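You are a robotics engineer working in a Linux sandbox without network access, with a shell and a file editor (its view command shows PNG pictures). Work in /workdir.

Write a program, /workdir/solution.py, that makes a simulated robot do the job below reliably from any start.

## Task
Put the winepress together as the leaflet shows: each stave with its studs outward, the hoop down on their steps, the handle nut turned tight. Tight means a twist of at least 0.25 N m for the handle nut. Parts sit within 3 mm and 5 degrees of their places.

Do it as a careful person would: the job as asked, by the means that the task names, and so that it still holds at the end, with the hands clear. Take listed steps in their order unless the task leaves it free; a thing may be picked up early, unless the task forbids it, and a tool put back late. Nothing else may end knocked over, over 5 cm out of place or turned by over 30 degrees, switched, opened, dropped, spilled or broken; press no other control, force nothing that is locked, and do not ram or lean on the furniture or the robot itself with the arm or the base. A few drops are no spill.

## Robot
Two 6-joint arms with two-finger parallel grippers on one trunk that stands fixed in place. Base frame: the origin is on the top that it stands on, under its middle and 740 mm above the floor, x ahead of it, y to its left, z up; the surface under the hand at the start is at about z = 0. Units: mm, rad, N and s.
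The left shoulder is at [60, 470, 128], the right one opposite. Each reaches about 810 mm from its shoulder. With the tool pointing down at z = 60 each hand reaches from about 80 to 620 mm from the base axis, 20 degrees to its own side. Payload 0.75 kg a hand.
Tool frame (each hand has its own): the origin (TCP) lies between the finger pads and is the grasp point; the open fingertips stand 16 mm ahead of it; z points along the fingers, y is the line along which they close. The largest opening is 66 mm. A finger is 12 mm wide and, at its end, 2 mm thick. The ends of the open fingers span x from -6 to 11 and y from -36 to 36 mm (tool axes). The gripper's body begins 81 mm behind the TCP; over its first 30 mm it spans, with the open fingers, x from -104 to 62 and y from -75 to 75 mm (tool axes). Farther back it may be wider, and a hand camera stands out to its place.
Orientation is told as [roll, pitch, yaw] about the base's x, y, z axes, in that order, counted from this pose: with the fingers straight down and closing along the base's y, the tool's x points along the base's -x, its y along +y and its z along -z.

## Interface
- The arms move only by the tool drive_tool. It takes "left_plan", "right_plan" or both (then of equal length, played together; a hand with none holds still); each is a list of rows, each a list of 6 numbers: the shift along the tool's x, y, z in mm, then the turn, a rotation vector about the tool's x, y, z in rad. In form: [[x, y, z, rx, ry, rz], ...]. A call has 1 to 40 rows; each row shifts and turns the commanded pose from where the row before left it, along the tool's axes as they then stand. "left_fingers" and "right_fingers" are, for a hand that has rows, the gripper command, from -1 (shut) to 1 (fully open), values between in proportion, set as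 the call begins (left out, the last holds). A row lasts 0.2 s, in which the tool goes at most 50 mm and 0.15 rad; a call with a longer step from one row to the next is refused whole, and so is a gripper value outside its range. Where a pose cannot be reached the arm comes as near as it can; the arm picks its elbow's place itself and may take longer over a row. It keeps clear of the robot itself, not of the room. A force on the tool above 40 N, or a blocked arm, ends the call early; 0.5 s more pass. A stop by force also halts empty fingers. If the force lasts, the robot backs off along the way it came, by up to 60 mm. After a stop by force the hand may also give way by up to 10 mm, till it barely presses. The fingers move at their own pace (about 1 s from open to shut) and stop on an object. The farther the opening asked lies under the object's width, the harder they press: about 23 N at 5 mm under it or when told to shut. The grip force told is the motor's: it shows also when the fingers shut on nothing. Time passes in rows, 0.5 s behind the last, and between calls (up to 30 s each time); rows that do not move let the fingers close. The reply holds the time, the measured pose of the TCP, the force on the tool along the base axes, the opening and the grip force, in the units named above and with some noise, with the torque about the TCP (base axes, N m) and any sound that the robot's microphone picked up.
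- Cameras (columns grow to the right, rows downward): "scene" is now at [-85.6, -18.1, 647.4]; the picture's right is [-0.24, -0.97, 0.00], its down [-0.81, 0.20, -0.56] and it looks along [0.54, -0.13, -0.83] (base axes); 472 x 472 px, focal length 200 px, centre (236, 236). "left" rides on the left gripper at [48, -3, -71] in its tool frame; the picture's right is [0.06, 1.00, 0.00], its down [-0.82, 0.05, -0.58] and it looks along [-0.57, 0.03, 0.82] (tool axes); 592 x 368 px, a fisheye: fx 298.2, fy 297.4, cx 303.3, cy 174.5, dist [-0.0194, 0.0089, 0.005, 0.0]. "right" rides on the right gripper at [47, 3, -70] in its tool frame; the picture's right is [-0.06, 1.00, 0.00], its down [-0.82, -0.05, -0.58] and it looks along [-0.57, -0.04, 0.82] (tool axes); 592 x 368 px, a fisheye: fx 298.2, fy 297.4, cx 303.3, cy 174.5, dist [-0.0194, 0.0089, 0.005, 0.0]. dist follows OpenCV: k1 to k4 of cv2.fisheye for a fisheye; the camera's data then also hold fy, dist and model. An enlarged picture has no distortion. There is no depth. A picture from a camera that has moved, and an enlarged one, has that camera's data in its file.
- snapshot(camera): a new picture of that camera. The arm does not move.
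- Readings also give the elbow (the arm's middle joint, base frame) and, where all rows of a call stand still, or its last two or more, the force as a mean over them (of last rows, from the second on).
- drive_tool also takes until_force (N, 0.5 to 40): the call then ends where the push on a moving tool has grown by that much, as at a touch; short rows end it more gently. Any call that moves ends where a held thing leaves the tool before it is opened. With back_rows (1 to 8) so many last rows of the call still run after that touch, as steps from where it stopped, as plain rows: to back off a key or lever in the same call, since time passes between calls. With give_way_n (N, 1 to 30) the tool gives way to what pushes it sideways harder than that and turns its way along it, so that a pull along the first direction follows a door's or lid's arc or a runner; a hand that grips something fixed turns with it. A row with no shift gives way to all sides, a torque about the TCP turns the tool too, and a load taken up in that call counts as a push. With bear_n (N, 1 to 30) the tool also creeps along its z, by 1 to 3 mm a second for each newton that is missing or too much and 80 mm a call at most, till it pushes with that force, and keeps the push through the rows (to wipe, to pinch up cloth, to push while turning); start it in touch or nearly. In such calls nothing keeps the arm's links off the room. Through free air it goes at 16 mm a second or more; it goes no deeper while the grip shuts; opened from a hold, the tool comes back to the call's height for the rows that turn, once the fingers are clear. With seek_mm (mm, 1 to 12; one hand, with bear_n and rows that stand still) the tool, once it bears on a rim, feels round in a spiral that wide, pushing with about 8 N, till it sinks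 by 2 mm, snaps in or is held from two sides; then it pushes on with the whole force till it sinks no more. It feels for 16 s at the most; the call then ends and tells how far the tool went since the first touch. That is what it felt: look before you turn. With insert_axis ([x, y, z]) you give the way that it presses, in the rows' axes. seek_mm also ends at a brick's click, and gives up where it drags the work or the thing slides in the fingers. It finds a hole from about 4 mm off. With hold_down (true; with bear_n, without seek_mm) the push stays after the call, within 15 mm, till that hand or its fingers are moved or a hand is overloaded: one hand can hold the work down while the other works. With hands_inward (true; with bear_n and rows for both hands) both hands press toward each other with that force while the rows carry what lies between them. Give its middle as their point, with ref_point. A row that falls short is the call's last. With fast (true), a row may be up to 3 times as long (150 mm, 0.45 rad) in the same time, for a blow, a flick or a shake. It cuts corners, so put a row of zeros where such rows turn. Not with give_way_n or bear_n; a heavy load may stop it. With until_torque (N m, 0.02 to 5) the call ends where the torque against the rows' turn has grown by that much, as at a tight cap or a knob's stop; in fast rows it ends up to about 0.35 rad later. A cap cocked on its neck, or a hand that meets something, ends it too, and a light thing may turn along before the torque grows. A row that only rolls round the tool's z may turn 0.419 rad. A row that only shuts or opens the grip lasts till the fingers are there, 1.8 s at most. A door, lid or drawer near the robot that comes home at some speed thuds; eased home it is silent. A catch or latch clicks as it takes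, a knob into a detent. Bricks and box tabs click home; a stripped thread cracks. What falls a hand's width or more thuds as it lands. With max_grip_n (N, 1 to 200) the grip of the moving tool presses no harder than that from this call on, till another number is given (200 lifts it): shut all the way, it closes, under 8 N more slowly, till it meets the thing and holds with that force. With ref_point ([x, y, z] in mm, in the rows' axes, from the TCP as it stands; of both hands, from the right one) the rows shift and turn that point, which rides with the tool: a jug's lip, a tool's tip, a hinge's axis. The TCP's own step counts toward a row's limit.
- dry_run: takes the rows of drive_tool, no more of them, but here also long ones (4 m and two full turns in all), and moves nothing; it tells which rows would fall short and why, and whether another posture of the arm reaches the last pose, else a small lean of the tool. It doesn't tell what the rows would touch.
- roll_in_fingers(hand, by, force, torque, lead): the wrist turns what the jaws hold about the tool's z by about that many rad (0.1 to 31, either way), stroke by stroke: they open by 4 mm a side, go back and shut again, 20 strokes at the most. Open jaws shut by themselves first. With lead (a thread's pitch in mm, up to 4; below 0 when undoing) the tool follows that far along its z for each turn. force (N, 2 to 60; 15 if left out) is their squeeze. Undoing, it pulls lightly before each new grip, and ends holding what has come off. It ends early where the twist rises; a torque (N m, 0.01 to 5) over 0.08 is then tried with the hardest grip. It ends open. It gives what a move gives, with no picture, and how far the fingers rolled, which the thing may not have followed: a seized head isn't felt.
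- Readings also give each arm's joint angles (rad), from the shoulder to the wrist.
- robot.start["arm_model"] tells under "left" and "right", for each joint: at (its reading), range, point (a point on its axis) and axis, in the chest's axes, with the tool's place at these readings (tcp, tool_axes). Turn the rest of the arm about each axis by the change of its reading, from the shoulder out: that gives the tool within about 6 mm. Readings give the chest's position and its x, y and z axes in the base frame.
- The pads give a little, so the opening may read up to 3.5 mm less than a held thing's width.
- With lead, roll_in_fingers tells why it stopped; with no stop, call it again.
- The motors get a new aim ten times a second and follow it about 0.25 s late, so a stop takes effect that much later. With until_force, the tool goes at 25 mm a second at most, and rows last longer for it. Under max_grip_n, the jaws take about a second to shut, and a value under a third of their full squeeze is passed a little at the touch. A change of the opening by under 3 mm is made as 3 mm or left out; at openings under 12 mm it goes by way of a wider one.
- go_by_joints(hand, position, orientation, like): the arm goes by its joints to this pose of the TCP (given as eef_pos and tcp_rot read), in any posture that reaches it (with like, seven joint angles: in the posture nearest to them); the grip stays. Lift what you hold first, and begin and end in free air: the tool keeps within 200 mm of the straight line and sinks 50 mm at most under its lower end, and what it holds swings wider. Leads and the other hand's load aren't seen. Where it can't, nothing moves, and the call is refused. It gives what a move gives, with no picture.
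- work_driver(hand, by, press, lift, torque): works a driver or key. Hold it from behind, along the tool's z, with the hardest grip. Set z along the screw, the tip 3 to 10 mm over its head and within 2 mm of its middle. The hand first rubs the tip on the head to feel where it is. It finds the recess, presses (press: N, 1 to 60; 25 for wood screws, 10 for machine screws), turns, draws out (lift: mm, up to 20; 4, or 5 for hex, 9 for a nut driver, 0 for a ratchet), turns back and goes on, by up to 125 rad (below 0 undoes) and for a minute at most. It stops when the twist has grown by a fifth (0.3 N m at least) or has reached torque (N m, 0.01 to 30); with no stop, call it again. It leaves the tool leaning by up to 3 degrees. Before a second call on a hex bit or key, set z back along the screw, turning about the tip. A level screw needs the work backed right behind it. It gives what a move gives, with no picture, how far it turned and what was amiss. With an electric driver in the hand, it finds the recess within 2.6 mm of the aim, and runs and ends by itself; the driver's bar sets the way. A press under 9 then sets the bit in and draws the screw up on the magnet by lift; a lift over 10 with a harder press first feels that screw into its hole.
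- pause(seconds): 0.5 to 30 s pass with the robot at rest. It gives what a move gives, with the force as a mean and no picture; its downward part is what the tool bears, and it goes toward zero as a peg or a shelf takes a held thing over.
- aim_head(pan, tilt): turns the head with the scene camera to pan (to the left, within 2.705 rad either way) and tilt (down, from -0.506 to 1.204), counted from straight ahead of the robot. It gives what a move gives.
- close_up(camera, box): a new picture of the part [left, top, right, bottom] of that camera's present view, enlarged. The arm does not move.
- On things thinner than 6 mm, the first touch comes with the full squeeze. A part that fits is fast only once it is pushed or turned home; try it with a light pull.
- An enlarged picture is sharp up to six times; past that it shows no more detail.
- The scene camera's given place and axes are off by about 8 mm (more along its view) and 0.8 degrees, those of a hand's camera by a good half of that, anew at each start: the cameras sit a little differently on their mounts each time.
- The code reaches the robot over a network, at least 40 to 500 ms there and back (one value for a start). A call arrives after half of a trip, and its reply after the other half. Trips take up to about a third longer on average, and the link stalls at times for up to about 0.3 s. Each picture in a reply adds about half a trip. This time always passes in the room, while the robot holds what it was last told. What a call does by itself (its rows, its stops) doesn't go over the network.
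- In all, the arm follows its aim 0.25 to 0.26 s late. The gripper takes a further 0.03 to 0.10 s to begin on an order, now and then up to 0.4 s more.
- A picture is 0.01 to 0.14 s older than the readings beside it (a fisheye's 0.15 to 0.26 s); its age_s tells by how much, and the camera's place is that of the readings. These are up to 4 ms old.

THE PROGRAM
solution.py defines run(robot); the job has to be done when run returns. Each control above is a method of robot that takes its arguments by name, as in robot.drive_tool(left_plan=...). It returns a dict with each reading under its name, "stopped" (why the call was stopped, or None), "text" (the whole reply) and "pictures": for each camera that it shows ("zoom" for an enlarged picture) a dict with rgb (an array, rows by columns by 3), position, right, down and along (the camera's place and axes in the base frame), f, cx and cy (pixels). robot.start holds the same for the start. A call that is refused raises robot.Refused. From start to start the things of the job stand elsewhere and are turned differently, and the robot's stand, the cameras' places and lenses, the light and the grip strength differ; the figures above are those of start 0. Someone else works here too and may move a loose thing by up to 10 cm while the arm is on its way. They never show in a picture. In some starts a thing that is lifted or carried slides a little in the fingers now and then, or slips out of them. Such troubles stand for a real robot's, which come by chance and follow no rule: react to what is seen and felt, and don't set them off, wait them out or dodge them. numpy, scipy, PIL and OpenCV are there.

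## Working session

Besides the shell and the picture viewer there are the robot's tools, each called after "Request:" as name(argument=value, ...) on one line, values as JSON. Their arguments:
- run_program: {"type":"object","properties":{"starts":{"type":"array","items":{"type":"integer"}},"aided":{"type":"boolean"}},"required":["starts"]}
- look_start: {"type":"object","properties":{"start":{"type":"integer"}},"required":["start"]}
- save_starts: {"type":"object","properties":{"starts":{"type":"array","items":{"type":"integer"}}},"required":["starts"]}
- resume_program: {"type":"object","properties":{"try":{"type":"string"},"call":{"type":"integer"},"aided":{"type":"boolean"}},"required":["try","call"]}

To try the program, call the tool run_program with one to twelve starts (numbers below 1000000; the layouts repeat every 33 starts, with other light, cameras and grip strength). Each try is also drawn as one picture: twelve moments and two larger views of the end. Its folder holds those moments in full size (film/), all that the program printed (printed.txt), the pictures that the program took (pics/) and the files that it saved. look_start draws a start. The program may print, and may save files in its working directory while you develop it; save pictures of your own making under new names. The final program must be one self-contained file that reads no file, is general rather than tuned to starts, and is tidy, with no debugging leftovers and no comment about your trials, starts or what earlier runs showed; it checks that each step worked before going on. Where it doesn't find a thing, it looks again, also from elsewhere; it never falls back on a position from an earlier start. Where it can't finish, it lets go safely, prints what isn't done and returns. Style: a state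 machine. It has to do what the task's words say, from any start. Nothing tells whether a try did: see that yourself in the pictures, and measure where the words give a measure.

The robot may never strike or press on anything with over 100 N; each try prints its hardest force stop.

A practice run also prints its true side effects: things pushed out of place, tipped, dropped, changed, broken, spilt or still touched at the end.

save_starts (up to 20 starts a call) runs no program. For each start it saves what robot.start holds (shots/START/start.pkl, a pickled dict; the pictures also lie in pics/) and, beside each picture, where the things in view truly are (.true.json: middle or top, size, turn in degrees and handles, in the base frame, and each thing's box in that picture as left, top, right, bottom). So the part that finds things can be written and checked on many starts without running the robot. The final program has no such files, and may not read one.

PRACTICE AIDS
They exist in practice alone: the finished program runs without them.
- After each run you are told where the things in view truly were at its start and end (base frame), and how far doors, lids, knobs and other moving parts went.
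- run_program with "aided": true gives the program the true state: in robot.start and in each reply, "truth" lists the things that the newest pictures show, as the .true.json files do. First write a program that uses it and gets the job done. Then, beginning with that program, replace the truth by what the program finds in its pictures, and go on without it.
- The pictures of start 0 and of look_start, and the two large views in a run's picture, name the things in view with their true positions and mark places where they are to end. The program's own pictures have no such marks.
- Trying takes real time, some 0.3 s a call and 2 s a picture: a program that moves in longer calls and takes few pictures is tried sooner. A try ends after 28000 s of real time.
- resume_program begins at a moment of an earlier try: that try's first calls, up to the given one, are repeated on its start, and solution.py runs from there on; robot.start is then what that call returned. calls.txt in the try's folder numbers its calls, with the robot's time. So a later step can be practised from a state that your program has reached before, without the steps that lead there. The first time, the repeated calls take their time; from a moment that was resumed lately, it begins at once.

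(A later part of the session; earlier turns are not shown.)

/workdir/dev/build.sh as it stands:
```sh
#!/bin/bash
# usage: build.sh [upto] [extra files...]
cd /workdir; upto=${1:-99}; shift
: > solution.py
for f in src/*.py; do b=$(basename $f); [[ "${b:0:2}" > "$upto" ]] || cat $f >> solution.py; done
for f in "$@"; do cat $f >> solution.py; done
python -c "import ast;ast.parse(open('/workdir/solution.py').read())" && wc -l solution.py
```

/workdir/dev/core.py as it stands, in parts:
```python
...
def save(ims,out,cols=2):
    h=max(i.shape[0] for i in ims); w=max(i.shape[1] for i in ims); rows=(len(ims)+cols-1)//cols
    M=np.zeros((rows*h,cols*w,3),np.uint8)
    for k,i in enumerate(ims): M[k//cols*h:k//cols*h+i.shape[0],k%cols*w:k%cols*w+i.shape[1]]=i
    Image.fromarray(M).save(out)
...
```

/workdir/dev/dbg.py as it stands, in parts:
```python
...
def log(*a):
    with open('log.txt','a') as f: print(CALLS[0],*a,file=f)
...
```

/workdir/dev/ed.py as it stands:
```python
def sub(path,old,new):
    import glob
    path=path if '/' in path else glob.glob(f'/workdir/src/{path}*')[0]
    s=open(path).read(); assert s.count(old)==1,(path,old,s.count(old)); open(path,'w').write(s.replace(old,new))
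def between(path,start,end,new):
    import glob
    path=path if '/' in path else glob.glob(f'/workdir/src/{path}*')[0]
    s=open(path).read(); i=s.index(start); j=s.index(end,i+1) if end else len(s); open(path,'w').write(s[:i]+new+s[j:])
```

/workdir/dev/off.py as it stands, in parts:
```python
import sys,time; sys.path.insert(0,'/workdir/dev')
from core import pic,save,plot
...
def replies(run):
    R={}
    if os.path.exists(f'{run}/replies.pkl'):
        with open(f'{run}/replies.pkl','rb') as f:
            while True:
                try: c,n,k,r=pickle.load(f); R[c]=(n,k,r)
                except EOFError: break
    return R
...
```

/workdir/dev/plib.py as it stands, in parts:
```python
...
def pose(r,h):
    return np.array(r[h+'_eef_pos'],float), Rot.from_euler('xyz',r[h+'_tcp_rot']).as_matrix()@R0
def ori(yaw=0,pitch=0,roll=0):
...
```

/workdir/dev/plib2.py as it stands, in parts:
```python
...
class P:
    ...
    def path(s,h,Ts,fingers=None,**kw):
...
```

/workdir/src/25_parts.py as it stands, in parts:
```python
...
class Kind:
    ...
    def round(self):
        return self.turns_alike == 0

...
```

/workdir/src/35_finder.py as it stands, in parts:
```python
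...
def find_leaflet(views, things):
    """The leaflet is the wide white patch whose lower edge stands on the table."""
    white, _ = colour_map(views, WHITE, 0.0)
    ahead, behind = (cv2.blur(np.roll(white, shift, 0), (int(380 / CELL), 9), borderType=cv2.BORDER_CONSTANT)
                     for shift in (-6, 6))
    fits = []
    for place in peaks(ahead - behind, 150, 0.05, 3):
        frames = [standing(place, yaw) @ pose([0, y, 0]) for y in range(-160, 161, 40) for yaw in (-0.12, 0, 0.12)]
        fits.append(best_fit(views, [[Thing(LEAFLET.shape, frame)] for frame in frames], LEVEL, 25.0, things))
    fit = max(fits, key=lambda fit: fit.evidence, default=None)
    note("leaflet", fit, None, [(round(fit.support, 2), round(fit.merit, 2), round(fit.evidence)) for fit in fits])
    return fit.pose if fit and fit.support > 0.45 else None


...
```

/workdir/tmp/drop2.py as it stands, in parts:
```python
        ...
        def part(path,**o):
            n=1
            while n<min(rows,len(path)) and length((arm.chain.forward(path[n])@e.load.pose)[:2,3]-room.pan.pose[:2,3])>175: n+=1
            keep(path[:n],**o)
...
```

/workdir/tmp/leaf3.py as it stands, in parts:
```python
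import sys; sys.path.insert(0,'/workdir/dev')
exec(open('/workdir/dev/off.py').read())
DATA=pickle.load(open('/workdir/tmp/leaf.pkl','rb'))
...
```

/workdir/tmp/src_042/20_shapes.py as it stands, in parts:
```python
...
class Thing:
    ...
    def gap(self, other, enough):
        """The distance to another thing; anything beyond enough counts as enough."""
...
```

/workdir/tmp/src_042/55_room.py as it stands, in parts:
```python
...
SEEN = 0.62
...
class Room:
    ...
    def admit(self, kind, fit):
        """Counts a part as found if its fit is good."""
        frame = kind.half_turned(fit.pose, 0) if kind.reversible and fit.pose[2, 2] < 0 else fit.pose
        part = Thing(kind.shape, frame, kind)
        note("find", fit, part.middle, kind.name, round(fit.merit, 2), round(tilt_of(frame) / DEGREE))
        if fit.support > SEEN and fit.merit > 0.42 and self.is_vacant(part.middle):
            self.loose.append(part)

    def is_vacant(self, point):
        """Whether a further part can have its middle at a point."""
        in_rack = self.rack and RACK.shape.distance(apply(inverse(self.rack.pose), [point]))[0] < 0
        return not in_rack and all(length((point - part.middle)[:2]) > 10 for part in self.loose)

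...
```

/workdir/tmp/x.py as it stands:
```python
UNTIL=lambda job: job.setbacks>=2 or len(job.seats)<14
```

```bash
cd /workdir; grep -H ' find ' runs/03[89]*/log.txt runs/04*/log.txt | python -c "
import sys,re
R=[]
for l in sys.stdin:
    m=re.match(r'runs/(\S+)/log.txt:(\d+)\s+find (\S+)/(\d+) \[(.*)\] (.*) (\S+) (\d+)\s*$',l)
    if not m: continue
    s,n,mer=float(m[3]),int(m[4]),float(m[7])
    if s>0.62 and mer>0.42: R.append((round((mer-.3)*n,1),m[1],m[2],s,n,mer,m[6],' '.join(m[5].split()),m[8]))
R.sort()
for r in R[:28]: print(*r)
print(len(R))"
```

```text
8.8 043_start167 335 0.81 25 0.65 spacer block 215.2 -63. 88.3 62
9.8 043_start167 477 0.72 35 0.58 spacer block 220.4 -54. 94.5 63
17.4 040_start98 389 0.78 58 0.6 stave 363.9 275.7 56. 0
19.8 040_start98 425 0.7 64 0.61 stave 414.8 272.8 56. 0
26.6 040_start94 122 0.89 111 0.54 drain disc 140.7 -52.8 11. 0
28.8 040_start124 176 0.96 125 0.53 pressing plate 146.4 60.3 15. 0
31.0 040_start123 627 0.89 100 0.61 thrust washer 490. -32.1 2.7 1
31.3 041_start135 326 0.76 87 0.66 spacer block 1.3 -145.2 15. 0
32.0 040_start98 430 0.64 178 0.48 stave 344.8 216.2 56. 0
33.8 040_start98 27 0.64 178 0.49 stave 360.2 170.5 56. 0
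35.5 041_start141 91 0.76 91 0.69 thrust washer 187.2 411. 5. 0
35.6 040_start98 116 0.65 178 0.5 stave 351.2 268.8 56. 0
37.2 040_start98 113 0.69 177 0.51 stave 359.6 124.3 56. 0
37.2 040_start98 28 0.67 177 0.51 stave 366.2 222. 56. 0
37.4 040_start98 536 0.67 178 0.51 stave 354.1 220.8 56. 0
38.2 040_start93 23 0.76 106 0.66 thrust washer 38.3 314.8 5. 0
38.9 040_start98 381 0.65 177 0.52 stave 359.9 124.4 56. 0
39.2 040_start93 86 0.77 106 0.67 thrust washer 44.1 307.5 5. 0
40.7 040_start98 431 0.66 177 0.53 stave 359.8 124.4 56. 0
41.8 041_start138 23 0.86 102 0.71 thrust washer 39.4 114.1 5. 0
43.3 040_start96 85 0.77 103 0.72 thrust washer 79.1 66.7 5. 0
43.3 040_start98 973 0.69 173 0.55 stave 404.1 222.6 57.9 1
45.3 040_start96 23 0.79 103 0.74 thrust washer 69. 67.4 5. 0
45.8 040_start98 376 0.64 176 0.56 stave 354.1 219.9 56. 0
45.8 041_start141 23 0.82 104 0.74 thrust washer 198.3 412.4 5. 0
46.5 040_start98 38 0.66 179 0.56 stave 373.3 327.2 56. 0
48.1 039_start89 444 0.7 185 0.56 stave 365.3 238.4 51.5 1
49.4 041_start137 23 0.84 103 0.78 thrust washer 98.3 -76.2 5. 0
449
```

```bash
cd /workdir; cat > tmp/e.py <<'EOF'
import sys; sys.path.insert(0,'dev')
from ed import *
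sub('35','return fit.pose if fit and fit.support > 0.45 else None','return fit.pose if fit and fit.merit > 0.45 else None')
sub('55','''        """Counts a part as found if its fit is good."""''','''        """Counts a part as found if its fit is good and there is room for it."""''')
sub('55','''        if fit.support > SEEN and fit.merit > 0.42 and self.is_vacant(part.middle):
            self.loose.append(part)''','''        shown = fit.support > SEEN and fit.merit > 0.42 and fit.evidence > 15
        if shown and self.is_vacant(part.middle) and all(part.gap(other, 0.0) > -6.0 for other in self.fitted):
            self.loose.append(part)''')
EOF
python tmp/e.py; dev/build.sh 99 dev/dbg.py tmp/x.py
```

```text
2570 solution.py
```

Request:
run_program(starts=[167])

```text
start 167: the program ran to its end; ended at 303 s after 190 calls; force stops 0; side effects: none; picture: runs/044_start167/film.png
truly, at the start (base frame, mm): press pan middle [200.0, -37.0, 100.0], turned -92.0 degrees; stave middle [343.0, 376.0, 62.0], turned -83.0 degrees; stave middle [349.0, 328.0, 62.0], turned -83.0 degrees; stave middle [356.0, 281.0, 62.0], turned -83.0 degrees; stave middle [362.0, 233.0, 62.0], turned -83.0 degrees; stave middle [368.0, 186.0, 62.0], turned -83.0 degrees; stave middle [294.0, 370.0, 62.0], turned -83.0 degrees; stave middle [300.0, 322.0, 62.0], turned -83.0 degrees; stave middle [306.0, 274.0, 62.0], turned -83.0 degrees; stave middle [312.0, 227.0, 62.0], turned -83.0 degrees; stave middle [318.0, 179.0, 62.0], turned -83.0 degrees; hoop middle [411.0, -299.0, 9.0], turned -93.0 degrees; drain disc middle [240.0, -234.0, 11.0], turned -93.0 degrees; pressing plate middle [241.0, -384.0, 15.0], turned 100.0 degrees; spacer block middle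 [292.0, -521.0, 15.0], turned 115.0 degrees; spacer block middle [654.0, -268.0, 15.0], turned 89.0 degrees
truly, at the end (base frame, mm): press pan middle [200.0, -37.0, 100.0], turned -92.0 degrees; stave middle [343.0, 376.0, 62.0], turned -83.0 degrees; stave middle [349.0, 328.0, 62.0], turned -83.0 degrees; stave middle [356.0, 281.0, 62.0], turned -83.0 degrees; stave middle [362.0, 233.0, 62.0], turned -83.0 degrees; stave middle [368.0, 186.0, 62.0], turned -83.0 degrees; stave middle [294.0, 370.0, 62.0], turned -83.0 degrees; stave middle [300.0, 322.0, 62.0], turned -83.0 degrees; stave middle [306.0, 274.0, 62.0], turned -83.0 degrees; stave middle [312.0, 227.0, 62.0], turned -83.0 degrees; stave middle [318.0, 179.0, 62.0], turned -83.0 degrees; hoop middle [411.0, -299.0, 9.0], turned -93.0 degrees; drain disc middle [206.0, -37.0, 73.0], turned -72.0 degrees; pressing plate middle [207.0, -37.0, 99.0], turned 147.0 degrees; spacer block middle [207.0, -38.0, 159.0], turned -162.0 degrees; spacer block middle [207.0, -37.0, 129.0], turned -152.0 degrees
seats left 13 calls 190
```

```bash
cd /workdir; cat > tmp/q.py <<'EOF'
import sys; sys.path.insert(0,'/workdir/dev')
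exec(open('/workdir/dev/off.py').read())
for run in sorted(glob.glob('/workdir/runs/03[23]_*')+glob.glob('/workdir/runs/04[01]_*')):
    R=replies(run)
    for c,(n,k,r) in R.items():
        if r.get('stopped') and 'left the tool' in r['stopped']:
            h='left' if 'left_plan' in k else 'right'; p=R[c-1][2]
            print(os.path.basename(run),c,r['stopped'][:18],len(k[h+'_plan']),'from',np.round(p.get(h+'_eef_pos',[0,0,0])),'at',np.round(r[h+'_eef_pos']))
EOF
python tmp/q.py; grep -n -i -B1 -A3 'left the tool\|stopped' runs/042_start151/calls.txt | head -20
```

```text
032_start71 115 stopped in row 7 ( 7 from [ 235. -580.   34.] at [ 233. -580.   71.]
033_start77 312 stopped in row 7 ( 7 from [375. 497. 117.] at [374. 498. 152.]
033_start83 750 stopped in row 5 ( 21 from [0 0 0] at [145. -72. 148.]
040_start95 788 stopped in row 3 ( 5 from [374.  -5. 208.] at [374.  -5. 208.]
040_start97 100 stopped in row 7 ( 7 from [ 288. -240.   23.] at [ 287. -240.   59.]
040_start97 591 stopped in row 7 ( 7 from [406. 123. 119.] at [406. 122. 155.]
040_start97 689 stopped in row 5 ( 37 from [0 0 0] at [ 409. -219.  146.]
040_start99 288 stopped in row 7 ( 7 from [385. 257. 118.] at [384. 256. 155.]
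041_start123 627 stopped in row 7 ( 7 from [176. 302.  42.] at [177. 303.  78.]
041_start135 707 stopped in row 7 ( 7 from [104.  12.  52.] at [104.  13.  86.]
041_start143 573 stopped in row 14  24 from [0 0 0] at [301.  56. 281.]
```

View /workdir/runs/042_start151/film.png

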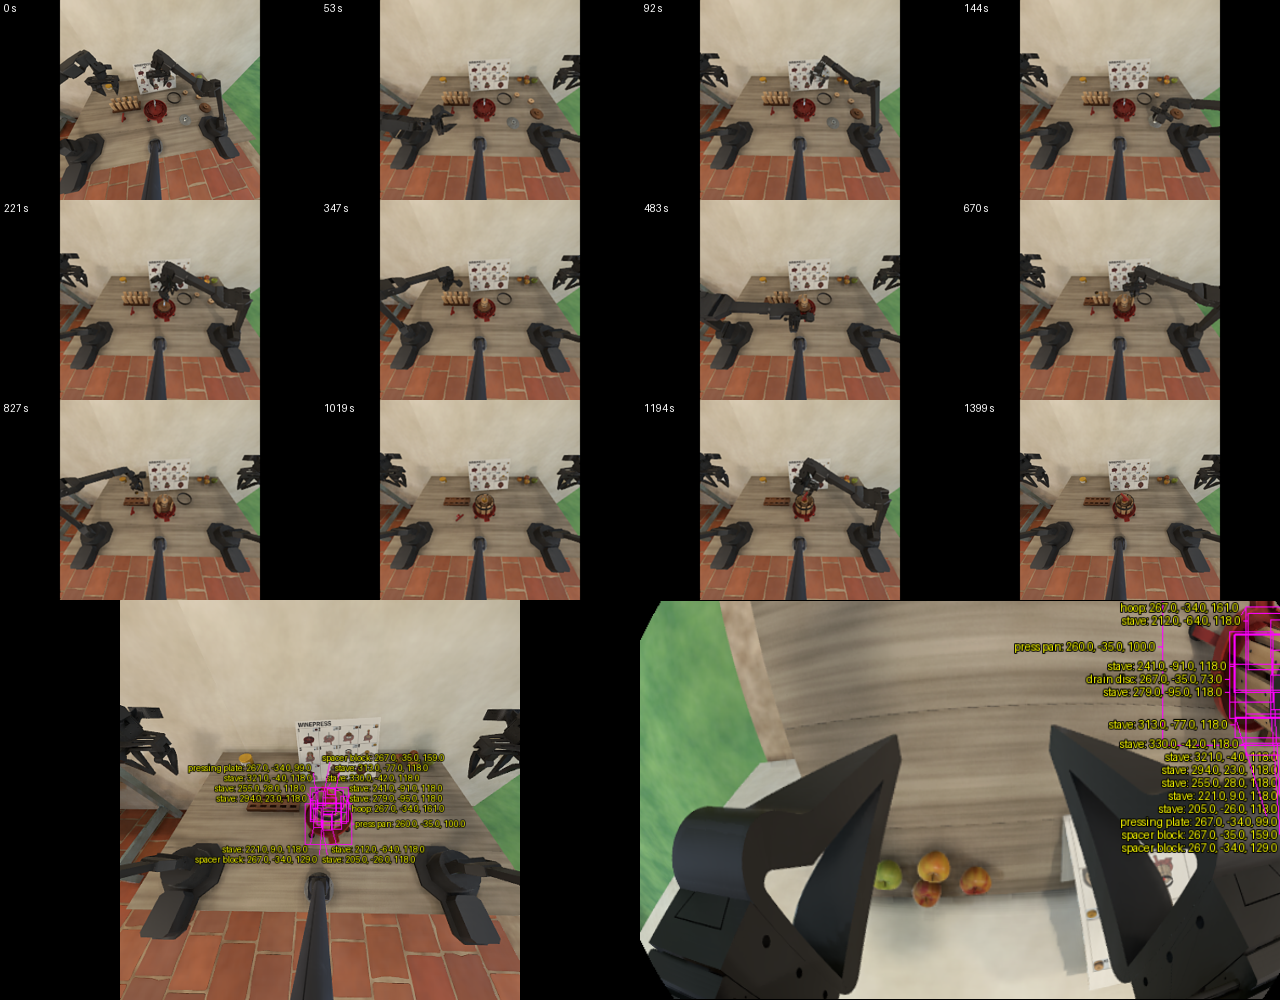

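```bash
cd /workdir; dev/build.sh 99 dev/dbg.py tmp/drop2.py
```

```text
2599 solution.py
```

Request:
run_program(starts=[88,89,90,91,72,73])

```text
start 88: the program ran to its end; ended at 2452 s after 1365 calls; force stops 0; side effects: none; picture: runs/045_start88/film.png
truly, at the start (base frame, mm): press pan middle [329.0, -36.0, 100.0], turned -81.0 degrees; stave middle [428.0, 320.0, 62.0], turned -95.0 degrees; stave middle [423.0, 273.0, 62.0], turned -95.0 degrees; stave middle [419.0, 225.0, 62.0], turned -95.0 degrees; stave middle [414.0, 177.0, 62.0], turned -95.0 degrees; stave middle [410.0, 129.0, 62.0], turned -95.0 degrees; stave middle [378.0, 325.0, 62.0], turned -95.0 degrees; stave middle [373.0, 277.0, 62.0], turned -95.0 degrees; stave middle [369.0, 229.0, 62.0], turned -95.0 degrees; stave middle [365.0, 182.0, 62.0], turned -95.0 degrees; stave middle [360.0, 134.0, 62.0], turned -95.0 degrees; hoop middle [418.0, -440.0, 9.0], turned 78.0 degrees; drain disc middle [378.0, -260.0, 11.0], turned -110.0 degrees; pressing plate middle [208.0, -366.0, 15.0], turned 3.0 degrees; spacer block middle [187.0, -218.0, 15.0], turned 0.0 degrees; spacer block middle [266.0, -515.0, 15.0], turned 178.0 degrees
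truly, at the end (base frame, mm): press pan middle [329.0, -36.0, 100.0], turned -81.0 degrees; stave middle [326.0, 27.0, 118.0], turned -171.0 degrees; stave middle [392.0, -6.0, 118.0], turned 117.0 degrees; stave middle [381.0, -80.0, 118.0], turned 45.0 degrees; stave middle [274.0, -26.0, 118.0], turned -99.0 degrees; stave middle [292.0, 9.0, 118.0], turned -135.0 degrees; stave middle [398.0, -45.0, 118.0], turned 81.0 degrees; stave middle [308.0, -92.0, 118.0], turned -27.0 degrees; stave middle [365.0, 21.0, 118.0], turned 153.0 degrees; stave middle [346.0, -97.0, 118.0], turned 9.0 degrees; stave middle [280.0, -64.0, 118.0], turned -63.0 degrees; hoop middle [336.0, -36.0, 161.0], turned 91.0 degrees; drain disc middle [336.0, -35.0, 73.0], turned -147.0 degrees; pressing plate middle [337.0, -35.0, 99.0], turned 156.0 degrees; spacer block middle [337.0, -35.0, 129.0], turned -86.0 degrees; spacer block middle [336.0, -36.0, 159.0], turned -28.0 degrees
carry: the stave has slipped out of the fingers
carry: the stave has slipped out of the fingers
carry: the stave has slipped out of the fingers
carry: the stave has slipped out of the fingers
choose: no arm can take the stave to its place
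choose: no arm can take the stave to its place
choose: no arm can take the stave to its place
carry: the stave has slipped out of the fingers
carry: the stave has slipped out of the fingers
carry: the hoop has slipped out of the fingers
grasp: the right arm was stopped: stopped in row 6 (right hand): the held thing left the tool; the commanded pose is now the measured one
carry: the thrust washer has slipped out of the fingers
carry: the handle nut has slipped out of the fingers
seats left 0 calls 1365

start 89: the program ran to its end; ended at 1993 s after 1180 calls; force stops 0; side effects: none; picture: runs/045_start89/film.png
truly, at the start (base frame, mm): press pan middle [168.0, 57.0, 100.0], turned 176.0 degrees; stave middle [369.0, 382.0, 62.0], turned -90.0 degrees; stave middle [369.0, 334.0, 62.0], turned -90.0 degrees; stave middle [369.0, 286.0, 62.0], turned -90.0 degrees; stave middle [368.0, 238.0, 62.0], turned -90.0 degrees; stave middle [368.0, 190.0, 62.0], turned -90.0 degrees; stave middle [319.0, 382.0, 62.0], turned -90.0 degrees; stave middle [319.0, 334.0, 62.0], turned -90.0 degrees; stave middle [319.0, 286.0, 62.0], turned -90.0 degrees; stave middle [318.0, 238.0, 62.0], turned -90.0 degrees; stave middle [318.0, 190.0, 62.0], turned -90.0 degrees; hoop middle [322.0, -167.0, 9.0], turned -88.0 degrees; drain disc middle [160.0, -135.0, 11.0], turned -90.0 degrees; pressing plate middle [16.0, -194.0, 15.0], turned 48.0 degrees; spacer block middle [266.0, -299.0, 15.0], turned -1.0 degrees; spacer block middle [342.0, -352.0, 15.0], turned -139.0 degrees
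truly, at the end (base frame, mm): press pan middle [168.0, 57.0, 100.0], turned 176.0 degrees; stave middle [220.0, 84.0, 118.0], turned 122.0 degrees; stave middle [183.0, -11.0, 118.0], turned 14.0 degrees; stave middle [114.0, 17.0, 118.0], turned -58.0 degrees; stave middle [105.0, 54.0, 118.0], turned -94.0 degrees; stave middle [190.0, 109.0, 118.0], turned 158.0 degrees; stave middle [144.0, -8.0, 118.0], turned -22.0 degrees; stave middle [152.0, 111.0, 118.0], turned -166.0 degrees; stave middle [215.0, 11.0, 118.0], turned 50.0 degrees; stave middle [230.0, 46.0, 118.0], turned 86.0 degrees; stave middle [119.0, 91.0, 118.0], turned -130.0 degrees; hoop middle [167.0, 50.0, 161.0], turned -105.0 degrees; drain disc middle [167.0, 50.0, 73.0], turned -39.0 degrees; pressing plate middle [167.0, 50.0, 99.0], turned 98.0 degrees; spacer block middle [167.0, 50.0, 159.0], turned -47.0 degrees; spacer block middle [167.0, 51.0, 129.0], turned -160.0 degrees
carry: the stave has slipped out of the fingers
carry: the stave has slipped out of the fingers
carry: the stave has slipped out of the fingers
carry: the stave has slipped out of the fingers
carry: the stave has slipped out of the fingers
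carry: the stave has slipped out of the fingers
carry: the hoop has slipped out of the fingers
carry: the thrust washer has slipped out of the fingers
carry: the handle nut has slipped out of the fingers
seats left 0 calls 1180

start 90: the program ran to its end; ended at 1552 s after 939 calls; force stops 1, the hardest at 40 N; side effects: none; picture: runs/045_start90/film.png
truly, at the start (base frame, mm): press pan middle [324.0, 14.0, 100.0], turned -92.0 degrees; stave middle [451.0, 402.0, 62.0], turned -89.0 degrees; stave middle [451.0, 354.0, 62.0], turned -89.0 degrees; stave middle [452.0, 306.0, 62.0], turned -89.0 degrees; stave middle [453.0, 258.0, 62.0], turned -89.0 degrees; stave middle [454.0, 210.0, 62.0], turned -89.0 degrees; stave middle [401.0, 402.0, 62.0], turned -89.0 degrees; stave middle [401.0, 354.0, 62.0], turned -89.0 degrees; stave middle [402.0, 306.0, 62.0], turned -89.0 degrees; stave middle [403.0, 258.0, 62.0], turned -89.0 degrees; stave middle [404.0, 210.0, 62.0], turned -89.0 degrees; hoop middle [459.0, -236.0, 9.0], turned -70.0 degrees; drain disc middle [118.0, -103.0, 11.0], turned 156.0 degrees; pressing plate middle [210.0, -274.0, 15.0], turned -93.0 degrees; spacer block middle [243.0, -389.0, 15.0], turned -65.0 degrees; spacer block middle [612.0, -314.0, 15.0], turned 47.0 degrees
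truly, at the end (base frame, mm): press pan middle [324.0, 14.0, 100.0], turned -92.0 degrees; stave middle [333.0, 76.0, 118.0], turned 178.0 degrees; stave middle [391.0, 31.0, 118.0], turned 106.0 degrees; stave middle [329.0, -50.0, 118.0], turned -2.0 degrees; stave middle [366.0, -39.0, 118.0], turned 34.0 degrees; stave middle [421.0, 98.0, 6.0], turned 42.0 degrees; stave middle [390.0, -8.0, 118.0], turned 70.0 degrees; stave middle [458.0, 351.0, 28.0], turned -97.0 degrees; stave middle [292.0, -36.0, 118.0], turned -38.0 degrees; stave middle [370.0, 63.0, 118.0], turned 142.0 degrees; stave middle [296.0, 66.0, 118.0], turned -146.0 degrees; hoop middle [459.0, -236.0, 9.0], turned -70.0 degrees; drain disc middle [331.0, 13.0, 73.0], turned -171.0 degrees; pressing plate middle [331.0, 14.0, 99.0], turned -12.0 degrees; spacer block middle [331.0, 14.0, 159.0], turned 51.0 degrees; spacer block middle [331.0, 13.0, 129.0], turned 57.0 degrees
carry: the stave has slipped out of the fingers
carry: the stave has slipped out of the fingers
approach: the stave is not where it was
approach: the stave is not where it was
carry: the stave has slipped out of the fingers
carry: the stave has slipped out of the fingers
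approach: the left arm was stopped: stopped in row 17 (left hand): the force on the tool passed its limit at 40 N (the readings are from after the stop); the commanded pose is now the measured one
choose: no arm can take the stave to its place
choose: no arm can take the stave to its place
choose: no arm can take the stave to its place
choose: no arm can take the stave to its place
seats left 5 calls 939

start 91: the program ran to its end; ended at 2067 s after 1141 calls; force stops 1, the hardest at 42 N; side effects: none; picture: runs/045_start91/film.png
truly, at the start (base frame, mm): press pan middle [335.0, 165.0, 100.0], turned -89.0 degrees; stave middle [315.0, 567.0, 62.0], turned -68.0 degrees; stave middle [332.0, 523.0, 62.0], turned -68.0 degrees; stave middle [350.0, 478.0, 62.0], turned -68.0 degrees; stave middle [367.0, 433.0, 62.0], turned -68.0 degrees; stave middle [385.0, 389.0, 62.0], turned -68.0 degrees; stave middle [268.0, 549.0, 62.0], turned -68.0 degrees; stave middle [286.0, 504.0, 62.0], turned -68.0 degrees; stave middle [303.0, 460.0, 62.0], turned -68.0 degrees; stave middle [321.0, 415.0, 62.0], turned -68.0 degrees; stave middle [338.0, 370.0, 62.0], turned -68.0 degrees; hoop middle [414.0, -59.0, 9.0], turned -98.0 degrees; drain disc middle [210.0, -73.0, 11.0], turned -115.0 degrees; pressing plate middle [179.0, -257.0, 15.0], turned -40.0 degrees; spacer block middle [461.0, -303.0, 15.0], turned -113.0 degrees; spacer block middle [512.0, -216.0, 15.0], turned 154.0 degrees
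truly, at the end (base frame, mm): press pan middle [335.0, 165.0, 100.0], turned -89.0 degrees; stave middle [340.0, 229.0, 118.0], turned -179.0 degrees; stave middle [401.0, 186.0, 118.0], turned 109.0 degrees; stave middle [380.0, 115.0, 118.0], turned 37.0 degrees; stave middle [306.0, 114.0, 118.0], turned -35.0 degrees; stave middle [401.0, 208.0, 6.0], turned 94.0 degrees; stave middle [402.0, 147.0, 118.0], turned 73.0 degrees; stave middle [254.0, 461.0, 6.0], turned 16.0 degrees; stave middle [378.0, 217.0, 118.0], turned 145.0 degrees; stave middle [343.0, 102.0, 118.0], turned 1.0 degrees; stave middle [304.0, 216.0, 118.0], turned -143.0 degrees; hoop middle [414.0, -59.0, 9.0], turned -98.0 degrees; drain disc middle [341.0, 166.0, 73.0], turned -90.0 degrees; pressing plate middle [341.0, 166.0, 99.0], turned -3.0 degrees; spacer block middle [343.0, 165.0, 159.0], turned -39.0 degrees; spacer block middle [341.0, 165.0, 129.0], turned -133.0 degrees
approach: the drain disc is not where it was
carry: the stave has slipped out of the fingers
carry: the stave has slipped out of the fingers
carry: the stave has slipped out of the fingers
approach: the stave is not where it was
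grasp: the fingers did not close on the stave
approach: the left arm was stopped: stopped in row 31 (left hand): the force on the tool passed its limit at 42 N (the readings are from after the stop); the commanded pose is now the measured one
carry: the stave has slipped out of the fingers
grasp: the left arm was stopped: stopped in row 7 (left hand): the held thing left the tool; the commanded pose is now the measured one
choose: no arm can take the stave to its place
choose: no arm can take the stave to its place
choose: no arm can take the stave to its place
choose: no arm can take the stave to its place
choose: no arm can take the stave to its place
choose: no arm can take the stave to its place
seats left 5 calls 1141

start 72: the program ran to its end; ended at 1883 s after 1035 calls; force stops 0; side effects: none; picture: runs/045_start72/film.png
truly, at the start (base frame, mm): press pan middle [306.0, -97.0, 100.0], turned -89.0 degrees; stave middle [424.0, 279.0, 62.0], turned -90.0 degrees; stave middle [424.0, 231.0, 62.0], turned -90.0 degrees; stave middle [424.0, 183.0, 62.0], turned -90.0 degrees; stave middle [425.0, 135.0, 62.0], turned -90.0 degrees; stave middle [425.0, 87.0, 62.0], turned -90.0 degrees; stave middle [374.0, 279.0, 62.0], turned -90.0 degrees; stave middle [374.0, 231.0, 62.0], turned -90.0 degrees; stave middle [374.0, 183.0, 62.0], turned -90.0 degrees; stave middle [375.0, 135.0, 62.0], turned -90.0 degrees; stave middle [375.0, 87.0, 62.0], turned -90.0 degrees; hoop middle [365.0, -311.0, 9.0], turned -96.0 degrees; drain disc middle [102.0, -298.0, 11.0], turned -7.0 degrees; pressing plate middle [439.0, -508.0, 15.0], turned 18.0 degrees; spacer block middle [303.0, -452.0, 15.0], turned 68.0 degrees; spacer block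 middle [552.0, -230.0, 15.0], turned 30.0 degrees
truly, at the end (base frame, mm): press pan middle [306.0, -97.0, 100.0], turned -89.0 degrees; stave middle [275.0, -47.0, 118.0], turned -143.0 degrees; stave middle [372.0, -77.0, 118.0], turned 109.0 degrees; stave middle [350.0, -148.0, 118.0], turned 37.0 degrees; stave middle [313.0, -160.0, 118.0], turned 1.0 degrees; stave middle [277.0, -149.0, 118.0], turned -35.0 degrees; stave middle [373.0, -116.0, 118.0], turned 73.0 degrees; stave middle [343.0, 15.0, 6.0], turned 76.0 degrees; stave middle [349.0, -46.0, 118.0], turned 145.0 degrees; stave middle [253.0, -118.0, 118.0], turned -71.0 degrees; stave middle [312.0, -34.0, 118.0], turned -179.0 degrees; hoop middle [365.0, -311.0, 9.0], turned -96.0 degrees; drain disc middle [313.0, -98.0, 73.0], turned -19.0 degrees; pressing plate middle [313.0, -98.0, 99.0], turned 91.0 degrees; spacer block middle [313.0, -97.0, 159.0], turned 129.0 degrees; spacer block middle [314.0, -98.0, 129.0], turned -18.0 degrees
carry: the stave has slipped out of the fingers
approach: the stave is not where it was
approach: the stave is not where it was
carry: the stave has slipped out of the fingers
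approach: the stave is not where it was
approach: the stave is not where it was
carry: the stave has slipped out of the fingers
carry: the stave has slipped out of the fingers
carry: the stave has slipped out of the fingers
choose: no arm can take the stave to its place
choose: no arm can take the stave to its place
choose: no arm can take the stave to its place
choose: no arm can take the stave to its place
seats left 4 calls 1035

start 73: the program ran to its end; ended at 2467 s after 1127 calls; force stops 0; side effects: none; picture: runs/045_start73/film.png
truly, at the start (base frame, mm): press pan middle [324.0, 37.0, 100.0], turned -91.0 degrees; stave middle [294.0, 403.0, 62.0], turned -83.0 degrees; stave middle [300.0, 356.0, 62.0], turned -83.0 degrees; stave middle [306.0, 308.0, 62.0], turned -83.0 degrees; stave middle [312.0, 260.0, 62.0], turned -83.0 degrees; stave middle [317.0, 213.0, 62.0], turned -83.0 degrees; stave middle [245.0, 397.0, 62.0], turned -83.0 degrees; stave middle [251.0, 350.0, 62.0], turned -83.0 degrees; stave middle [256.0, 302.0, 62.0], turned -83.0 degrees; stave middle [262.0, 254.0, 62.0], turned -83.0 degrees; stave middle [268.0, 207.0, 62.0], turned -83.0 degrees; hoop middle [403.0, -223.0, 9.0], turned -95.0 degrees; drain disc middle [184.0, -141.0, 11.0], turned -106.0 degrees; pressing plate middle [203.0, -315.0, 15.0], turned -138.0 degrees; spacer block middle [381.0, -377.0, 15.0], turned -173.0 degrees; spacer block middle [613.0, -273.0, 15.0], turned 121.0 degrees
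truly, at the end (base frame, mm): press pan middle [324.0, 37.0, 100.0], turned -91.0 degrees; stave middle [390.0, 17.0, 118.0], turned 71.0 degrees; stave middle [367.0, -15.0, 118.0], turned 36.0 degrees; stave middle [271.0, 18.0, 118.0], turned -73.0 degrees; stave middle [332.0, 99.0, 118.0], turned 179.0 degrees; stave middle [294.0, -14.0, 118.0], turned -37.0 degrees; stave middle [391.0, 55.0, 118.0], turned 107.0 degrees; stave middle [368.0, 87.0, 118.0], turned 144.0 degrees; stave middle [330.0, -26.0, 118.0], turned -1.0 degrees; stave middle [271.0, 57.0, 118.0], turned -108.0 degrees; stave middle [295.0, 88.0, 118.0], turned -144.0 degrees; hoop middle [331.0, 37.0, 161.0], turned -137.0 degrees; drain disc middle [331.0, 36.0, 73.0], turned -106.0 degrees; pressing plate middle [331.0, 36.0, 99.0], turned 29.0 degrees; spacer block middle [331.0, 36.0, 159.0], turned 43.0 degrees; spacer block middle [331.0, 36.0, 129.0], turned 132.0 degrees
approach: the drain disc is not where it was
carry: the stave has slipped out of the fingers
carry: the stave has slipped out of the fingers
approach: the stave is not where it was
approach: the stave is not where it was
carry: the stave has slipped out of the fingers
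carry: the stave has slipped out of the fingers
carry: the stave has slipped out of the fingers
carry: the stave has slipped out of the fingers
carry: the hoop has slipped out of the fingers
carry: the thrust washer has slipped out of the fingers
carry: the handle nut has slipped out of the fingers
seats left 0 calls 1127
```

```bash
cd /workdir; for s in 90 91 72; do echo == $s; grep -E 'DROP|SETBACK| plan |TEXT| seen ' runs/045_start$s/log.txt | sed -E 's/ +/ /g' | grep -B2 -A1 -E 'DROP|APPROACH.*SETBACK|GRASP.*SETBACK' | cut -c1-130 | tail -42; done
```

```text
== 90
208 plan stave left [450. 402. 6.] cost 7/10 slide 0 lean 35 
212 seen 0.74/104 [ 0.3 -0.7 1.6 -0.2 -0.5 0.1] 0.66
219 DROP stave [403.2 283.5 183.9] from [449.8 401.8 6. ]
220 TEXT drive_tool None left joints allow a turn about the tool's z of: [4.014, -1.92] | heard: thud
--
315 plan stave left [401. 353. 6.] cost 1/0 slide 0 lean -0 -> [110. 35. 0.]
319 seen 0.73/151 [-0.3 -0.9 5.2 -0.5 -0.1 0.8] 0.5
328 DROP stave [393.5 356.1 65.8] from [401.4 352.7 6. ]
330 CARRY 518s cpu 0.3 SETBACK
365 plan stave left [450. 306. 6.] cost 1/1 slide 0 lean 0 -> [145. 0. 0.]
369 seen 0.36/132 [ 1.1 4.2 4.9 0.3 -0.1 -0.3] 0.14
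369 APPROACH 593s cpu 1.5 SETBACK
411 plan stave left [400. 305. 6.] cost 3/1 slide 0 lean 15 -> [110. 0. 0.]
415 seen 0.11/121 [ 0.1 -0.5 1.5 -0.2 0.1 -0. ] 0.04
415 APPROACH 666s cpu 0.7 SETBACK
457 plan stave left [451. 258. 6.] cost 2/1 slide 0 lean -15 -> [145. 35. 0.]
--
547 plan stave left [453. 209. 6.] cost 11/13 slide 0 lean 45 
551 seen 0.78/132 [ 0. 1.9 1.2 0.3 -0.1 -0.1] 0.72
558 DROP stave [390.2 184.1 168.6] from [452.7 209.3 6. ]
559 TEXT drive_tool None left joints allow a turn about the tool's z of: [2.443, -3.491] | heard: thud
--
660 plan stave left [402. 209. 6.] cost 3/3 slide 0 lean 25 
664 seen 0.77/145 [ 0.4 1.5 2. 0.2 0.1 -0.2] 0.59
673 DROP stave [369.2 197.6 84.1] from [401.7 209.4 6. ]
674 TEXT drive_tool None left joints allow a turn about the tool's z of: [2.094, -3.84] | heard: thud
--
715 plan stave left [331. 344. 7.] cost 17/17 slide 0 lean 70 -> [ 27.4 204.4 6.7]
717 TEXT drive_tool stopped in row 17 (left hand): the force on the tool passed its limit at 40 N (the readings are from after the
717 APPROACH 1161s cpu 0.0 SETBACK
758 plan stave left [401. 306. 8.] cost 4/5 slide 0 lean -25 
== 91
88 plan drain disc left [209. -75. -0.] cost 1/8 slide 44 lean 15 
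92 seen 0.08/158 [-9.6 4. 2. 0. -0. -0. ] 0.04
92 APPROACH 171s cpu 0.4 SETBACK
124 plan drain disc left [235. -17. 0.] cost 0/7 slide 44 lean 0 
--
310 plan stave left [313. 565. 6.] cost 1/1 slide 0 lean -0 
314 seen 0.87/151 [-1.4 -0.4 2.8 0.2 -0.3 0.1] 0.69
321 DROP stave [359.8 514.9 179.3] from [312.7 565.3 6. ]
322 TEXT drive_tool None left joints allow a turn about the tool's z of: [4.014, -1.92] | heard: thud
--
411 plan stave left [283. 502. 6.] cost 1/2 slide 0 lean 0 
415 seen 0.90/149 [-0.9 0. 3.3 -0.2 -0. 0.1] 0.7
422 DROP stave [309.1 393.2 213.1] from [283. 502.2 6. ]
423 TEXT drive_tool None left joints allow a turn about the tool's z of: [2.967, -3.142] | heard: thud
--
513 plan stave left [365. 432. 6.] cost 0/1 slide 0 lean 0 
517 seen 0.90/151 [-0.6 0.5 2.9 0.4 -0. -0.5] 0.71
525 DROP stave [341.6 345. 208.8] from [364.8 431.9 6. ]
526 TEXT drive_tool None left joints allow a turn about the tool's z of: [2.618, -3.316] | heard: thud
--
561 plan stave left [422. 226. 6.] cost 0/2 slide 0 lean -0 
565 seen 0.13/84 [ 6.2 -9.8 1.2 0. -0. -8.2] 0.04
565 APPROACH 1028s cpu 0.9 SETBACK
598 plan stave left [335. 368. 8.] cost 2/1 slide 0 lean 15 
602 seen 0.60/146 [-1.6 -1.2 -2.1 -0.6 1.7 -0.5] 0.45
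606 GRASP 1099s cpu 0.0 SETBACK
641 plan stave left [315. 410. 9.] cost 2/3 slide 0 lean -15 
--
739 plan stave left [381. 283. 6.] cost 10/9 slide 0 lean -45 -> [145. 35. 0.]
741 TEXT drive_tool stopped in row 31 (left hand): the force on the tool passed its limit at 42 N (the readings are from after the
741 APPROACH 1364s cpu 0.2 SETBACK
774 plan stave left [385. 378. 8.] cost 0/0 slide 0 lean 0 
778 seen 0.81/157 [-0.2 -0.2 1.3 -1. 0.2 0.1] 0.61
787 DROP stave [375.5 337.5 198.1] from [385. 378.5 8. ]
789 CARRY 1451s cpu 0.5 SETBACK
--
824 seen 0.93/132 [0.5 0.7 0. 1. 1.8 0.2] 0.84
830 TEXT drive_tool stopped in row 7 (left hand): the held thing left the tool; the commanded pose is now the measured one left jo
830 GRASP 1533s cpu 0.0 SETBACK
862 plan stave left [360. 268. 6.] cost 12/16 slide 0 lean 55 -> [145. 0. 0.]
== 72
192 plan stave left [420. 278. 6.] cost 2/0 slide 0 lean -0 -> [145. 0. 0.]
196 seen 0.82/151 [ 5.3 -1.1 2.5 -0.3 -0.7 0.1] 0.59
205 DROP stave [428.5 275.3 182.1] from [419.8 277.8 6. ]
206 TEXT drive_tool None left joints allow a turn about the tool's z of: [5.061, -0.873] | heard: thud
--
319 plan stave left [376. 229. 6.] cost 0/1 slide 0 lean 0 -> [180. 0. 0.]
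323 seen 0.27/116 [ -2.4 3.7 5.5 0.3 -0.3 -179.6] 0.11
323 APPROACH 551s cpu 1.6 SETBACK
341 plan stave left [376. 229. 6.] cost 2/0 slide 0 lean -0 -> [145. 0. 0.]
345 seen 0.08/113 [ -2.3 0.5 5.2 1.2 -0.2 -179.1] 0.05
345 APPROACH 600s cpu 1.2 SETBACK
376 plan stave left [377. 230. 8.] cost 1/2 slide 0 lean -15 -> [145. 0. 0.]
380 seen 0.81/90 [-0.8 -0.3 1. -0.2 0.1 -0.2] 0.62
387 DROP stave [276.1 77. 99. ] from [377. 229.8 8.1]
388 TEXT drive_tool None left joints allow a turn about the tool's z of: [3.316, -2.618] | heard: thud
--
476 plan stave left [375. 182. 6.] cost 3/9 slide 0 lean -25 
480 seen 0.18/83 [-1.1 1. 5.3 0.1 -0.3 0.1] 0.07
480 APPROACH 847s cpu 0.7 SETBACK
497 plan stave left [369. 182. 6.] cost 10/5 slide 0 lean 35 
501 seen 0.26/113 [ -4.8 -15.9 0.5 0.5 -0.1 1.7] 0.2
501 APPROACH 876s cpu 0.8 SETBACK
504 TEXT drive_tool None left hand out of reach, approached as far as the arm can: row 5 (row 5: joint 5 at its end (1 is at the s
--
585 plan stave left [420. 134. 6.] cost 1/1 slide 0 lean 0 -> [180. 0. 0.]
589 seen 0.87/151 [ 3.9 0.9 2. 0.3 -0.4 -0.1] 0.7
596 DROP stave [421.4 135.7 47.6] from [419.5 134. 6. ]
598 CARRY 1034s cpu 0.4 SETBACK
--
713 plan stave left [370. 135. 6.] cost 0/0 slide 0 lean 0 -> [145. 0. 0.]
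717 seen 0.83/132 [ 3.2 0.2 2.5 0.4 -0.3 -0.3] 0.72
726 DROP stave [319.9 83.1 80.3] from [369.6 135.1 6. ]
728 CARRY 1263s cpu 0.2 SETBACK
--
866 plan stave right [319. 88. 12.] cost 29/30 slide 0 lean -90 -> [ 80.8 -163.5 12.5]
870 seen 0.95/72 [-3.6 -0.7 0.6 0.2 0.6 0.4] 0.72
878 DROP stave [191.4 90. 312.8] from [319.2 88.4 12.5]
879 TEXT drive_tool None right joints allow a turn about the tool's z of: [3.665, -2.269] | heard: thud, thud
```

```bash
cd /workdir; cat > tmp/q.py <<'EOF'
import sys; sys.path.insert(0,'/workdir/dev')
exec(open('/workdir/dev/off.py').read())
ims=[]
for s in (90,91,72):
    run=f'/workdir/runs/045_start{s}'
    F=sorted(glob.glob(run+'/n*_find*.jpg'))
    L=[l for l in open(run+'/log.txt') if ' find ' in l and float(l.split()[2].split('/')[0])>0.62]
    for l in L[-3:]:
        c=int(l.split()[0]); f=[x for x in F if f'n{c:04d}_' in x]
        print(s,' '.join(l.split()),len(f))
        im=np.array(Image.open(f[0])); k=420/max(im.shape); ims.append(cv2.resize(im,None,fx=k,fy=k,interpolation=cv2.INTER_AREA))
save(ims,'/workdir/tmp/m.png',3)
EOF
python tmp/q.py
```

```text
90 893 find 0.88/380 [419.3 97.6 7. ] stave 0.8 89 14
90 893 find 0.93/214 [419.4 97.4 7.1] stave 0.81 90 14
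90 925 find 0.88/358 [419.3 97.8 7.1] stave 0.79 90 14
91 1070 find 0.75/632 [251.4 458.5 6.9] stave 0.63 89 3
91 1111 find 0.85/141 [399.4 207.2 9.5] stave 0.8 93 6
91 1137 find 0.77/564 [251.1 458.5 6.7] stave 0.65 89 6
72 1008 find 0.87/451 [340.8 13.9 6.5] stave 0.78 89 6
72 1031 find 0.67/78 [255. -90.3 108.1] stave 0.48 176 6
72 1031 find 0.88/451 [340.7 13.5 6.4] stave 0.79 89 6
```

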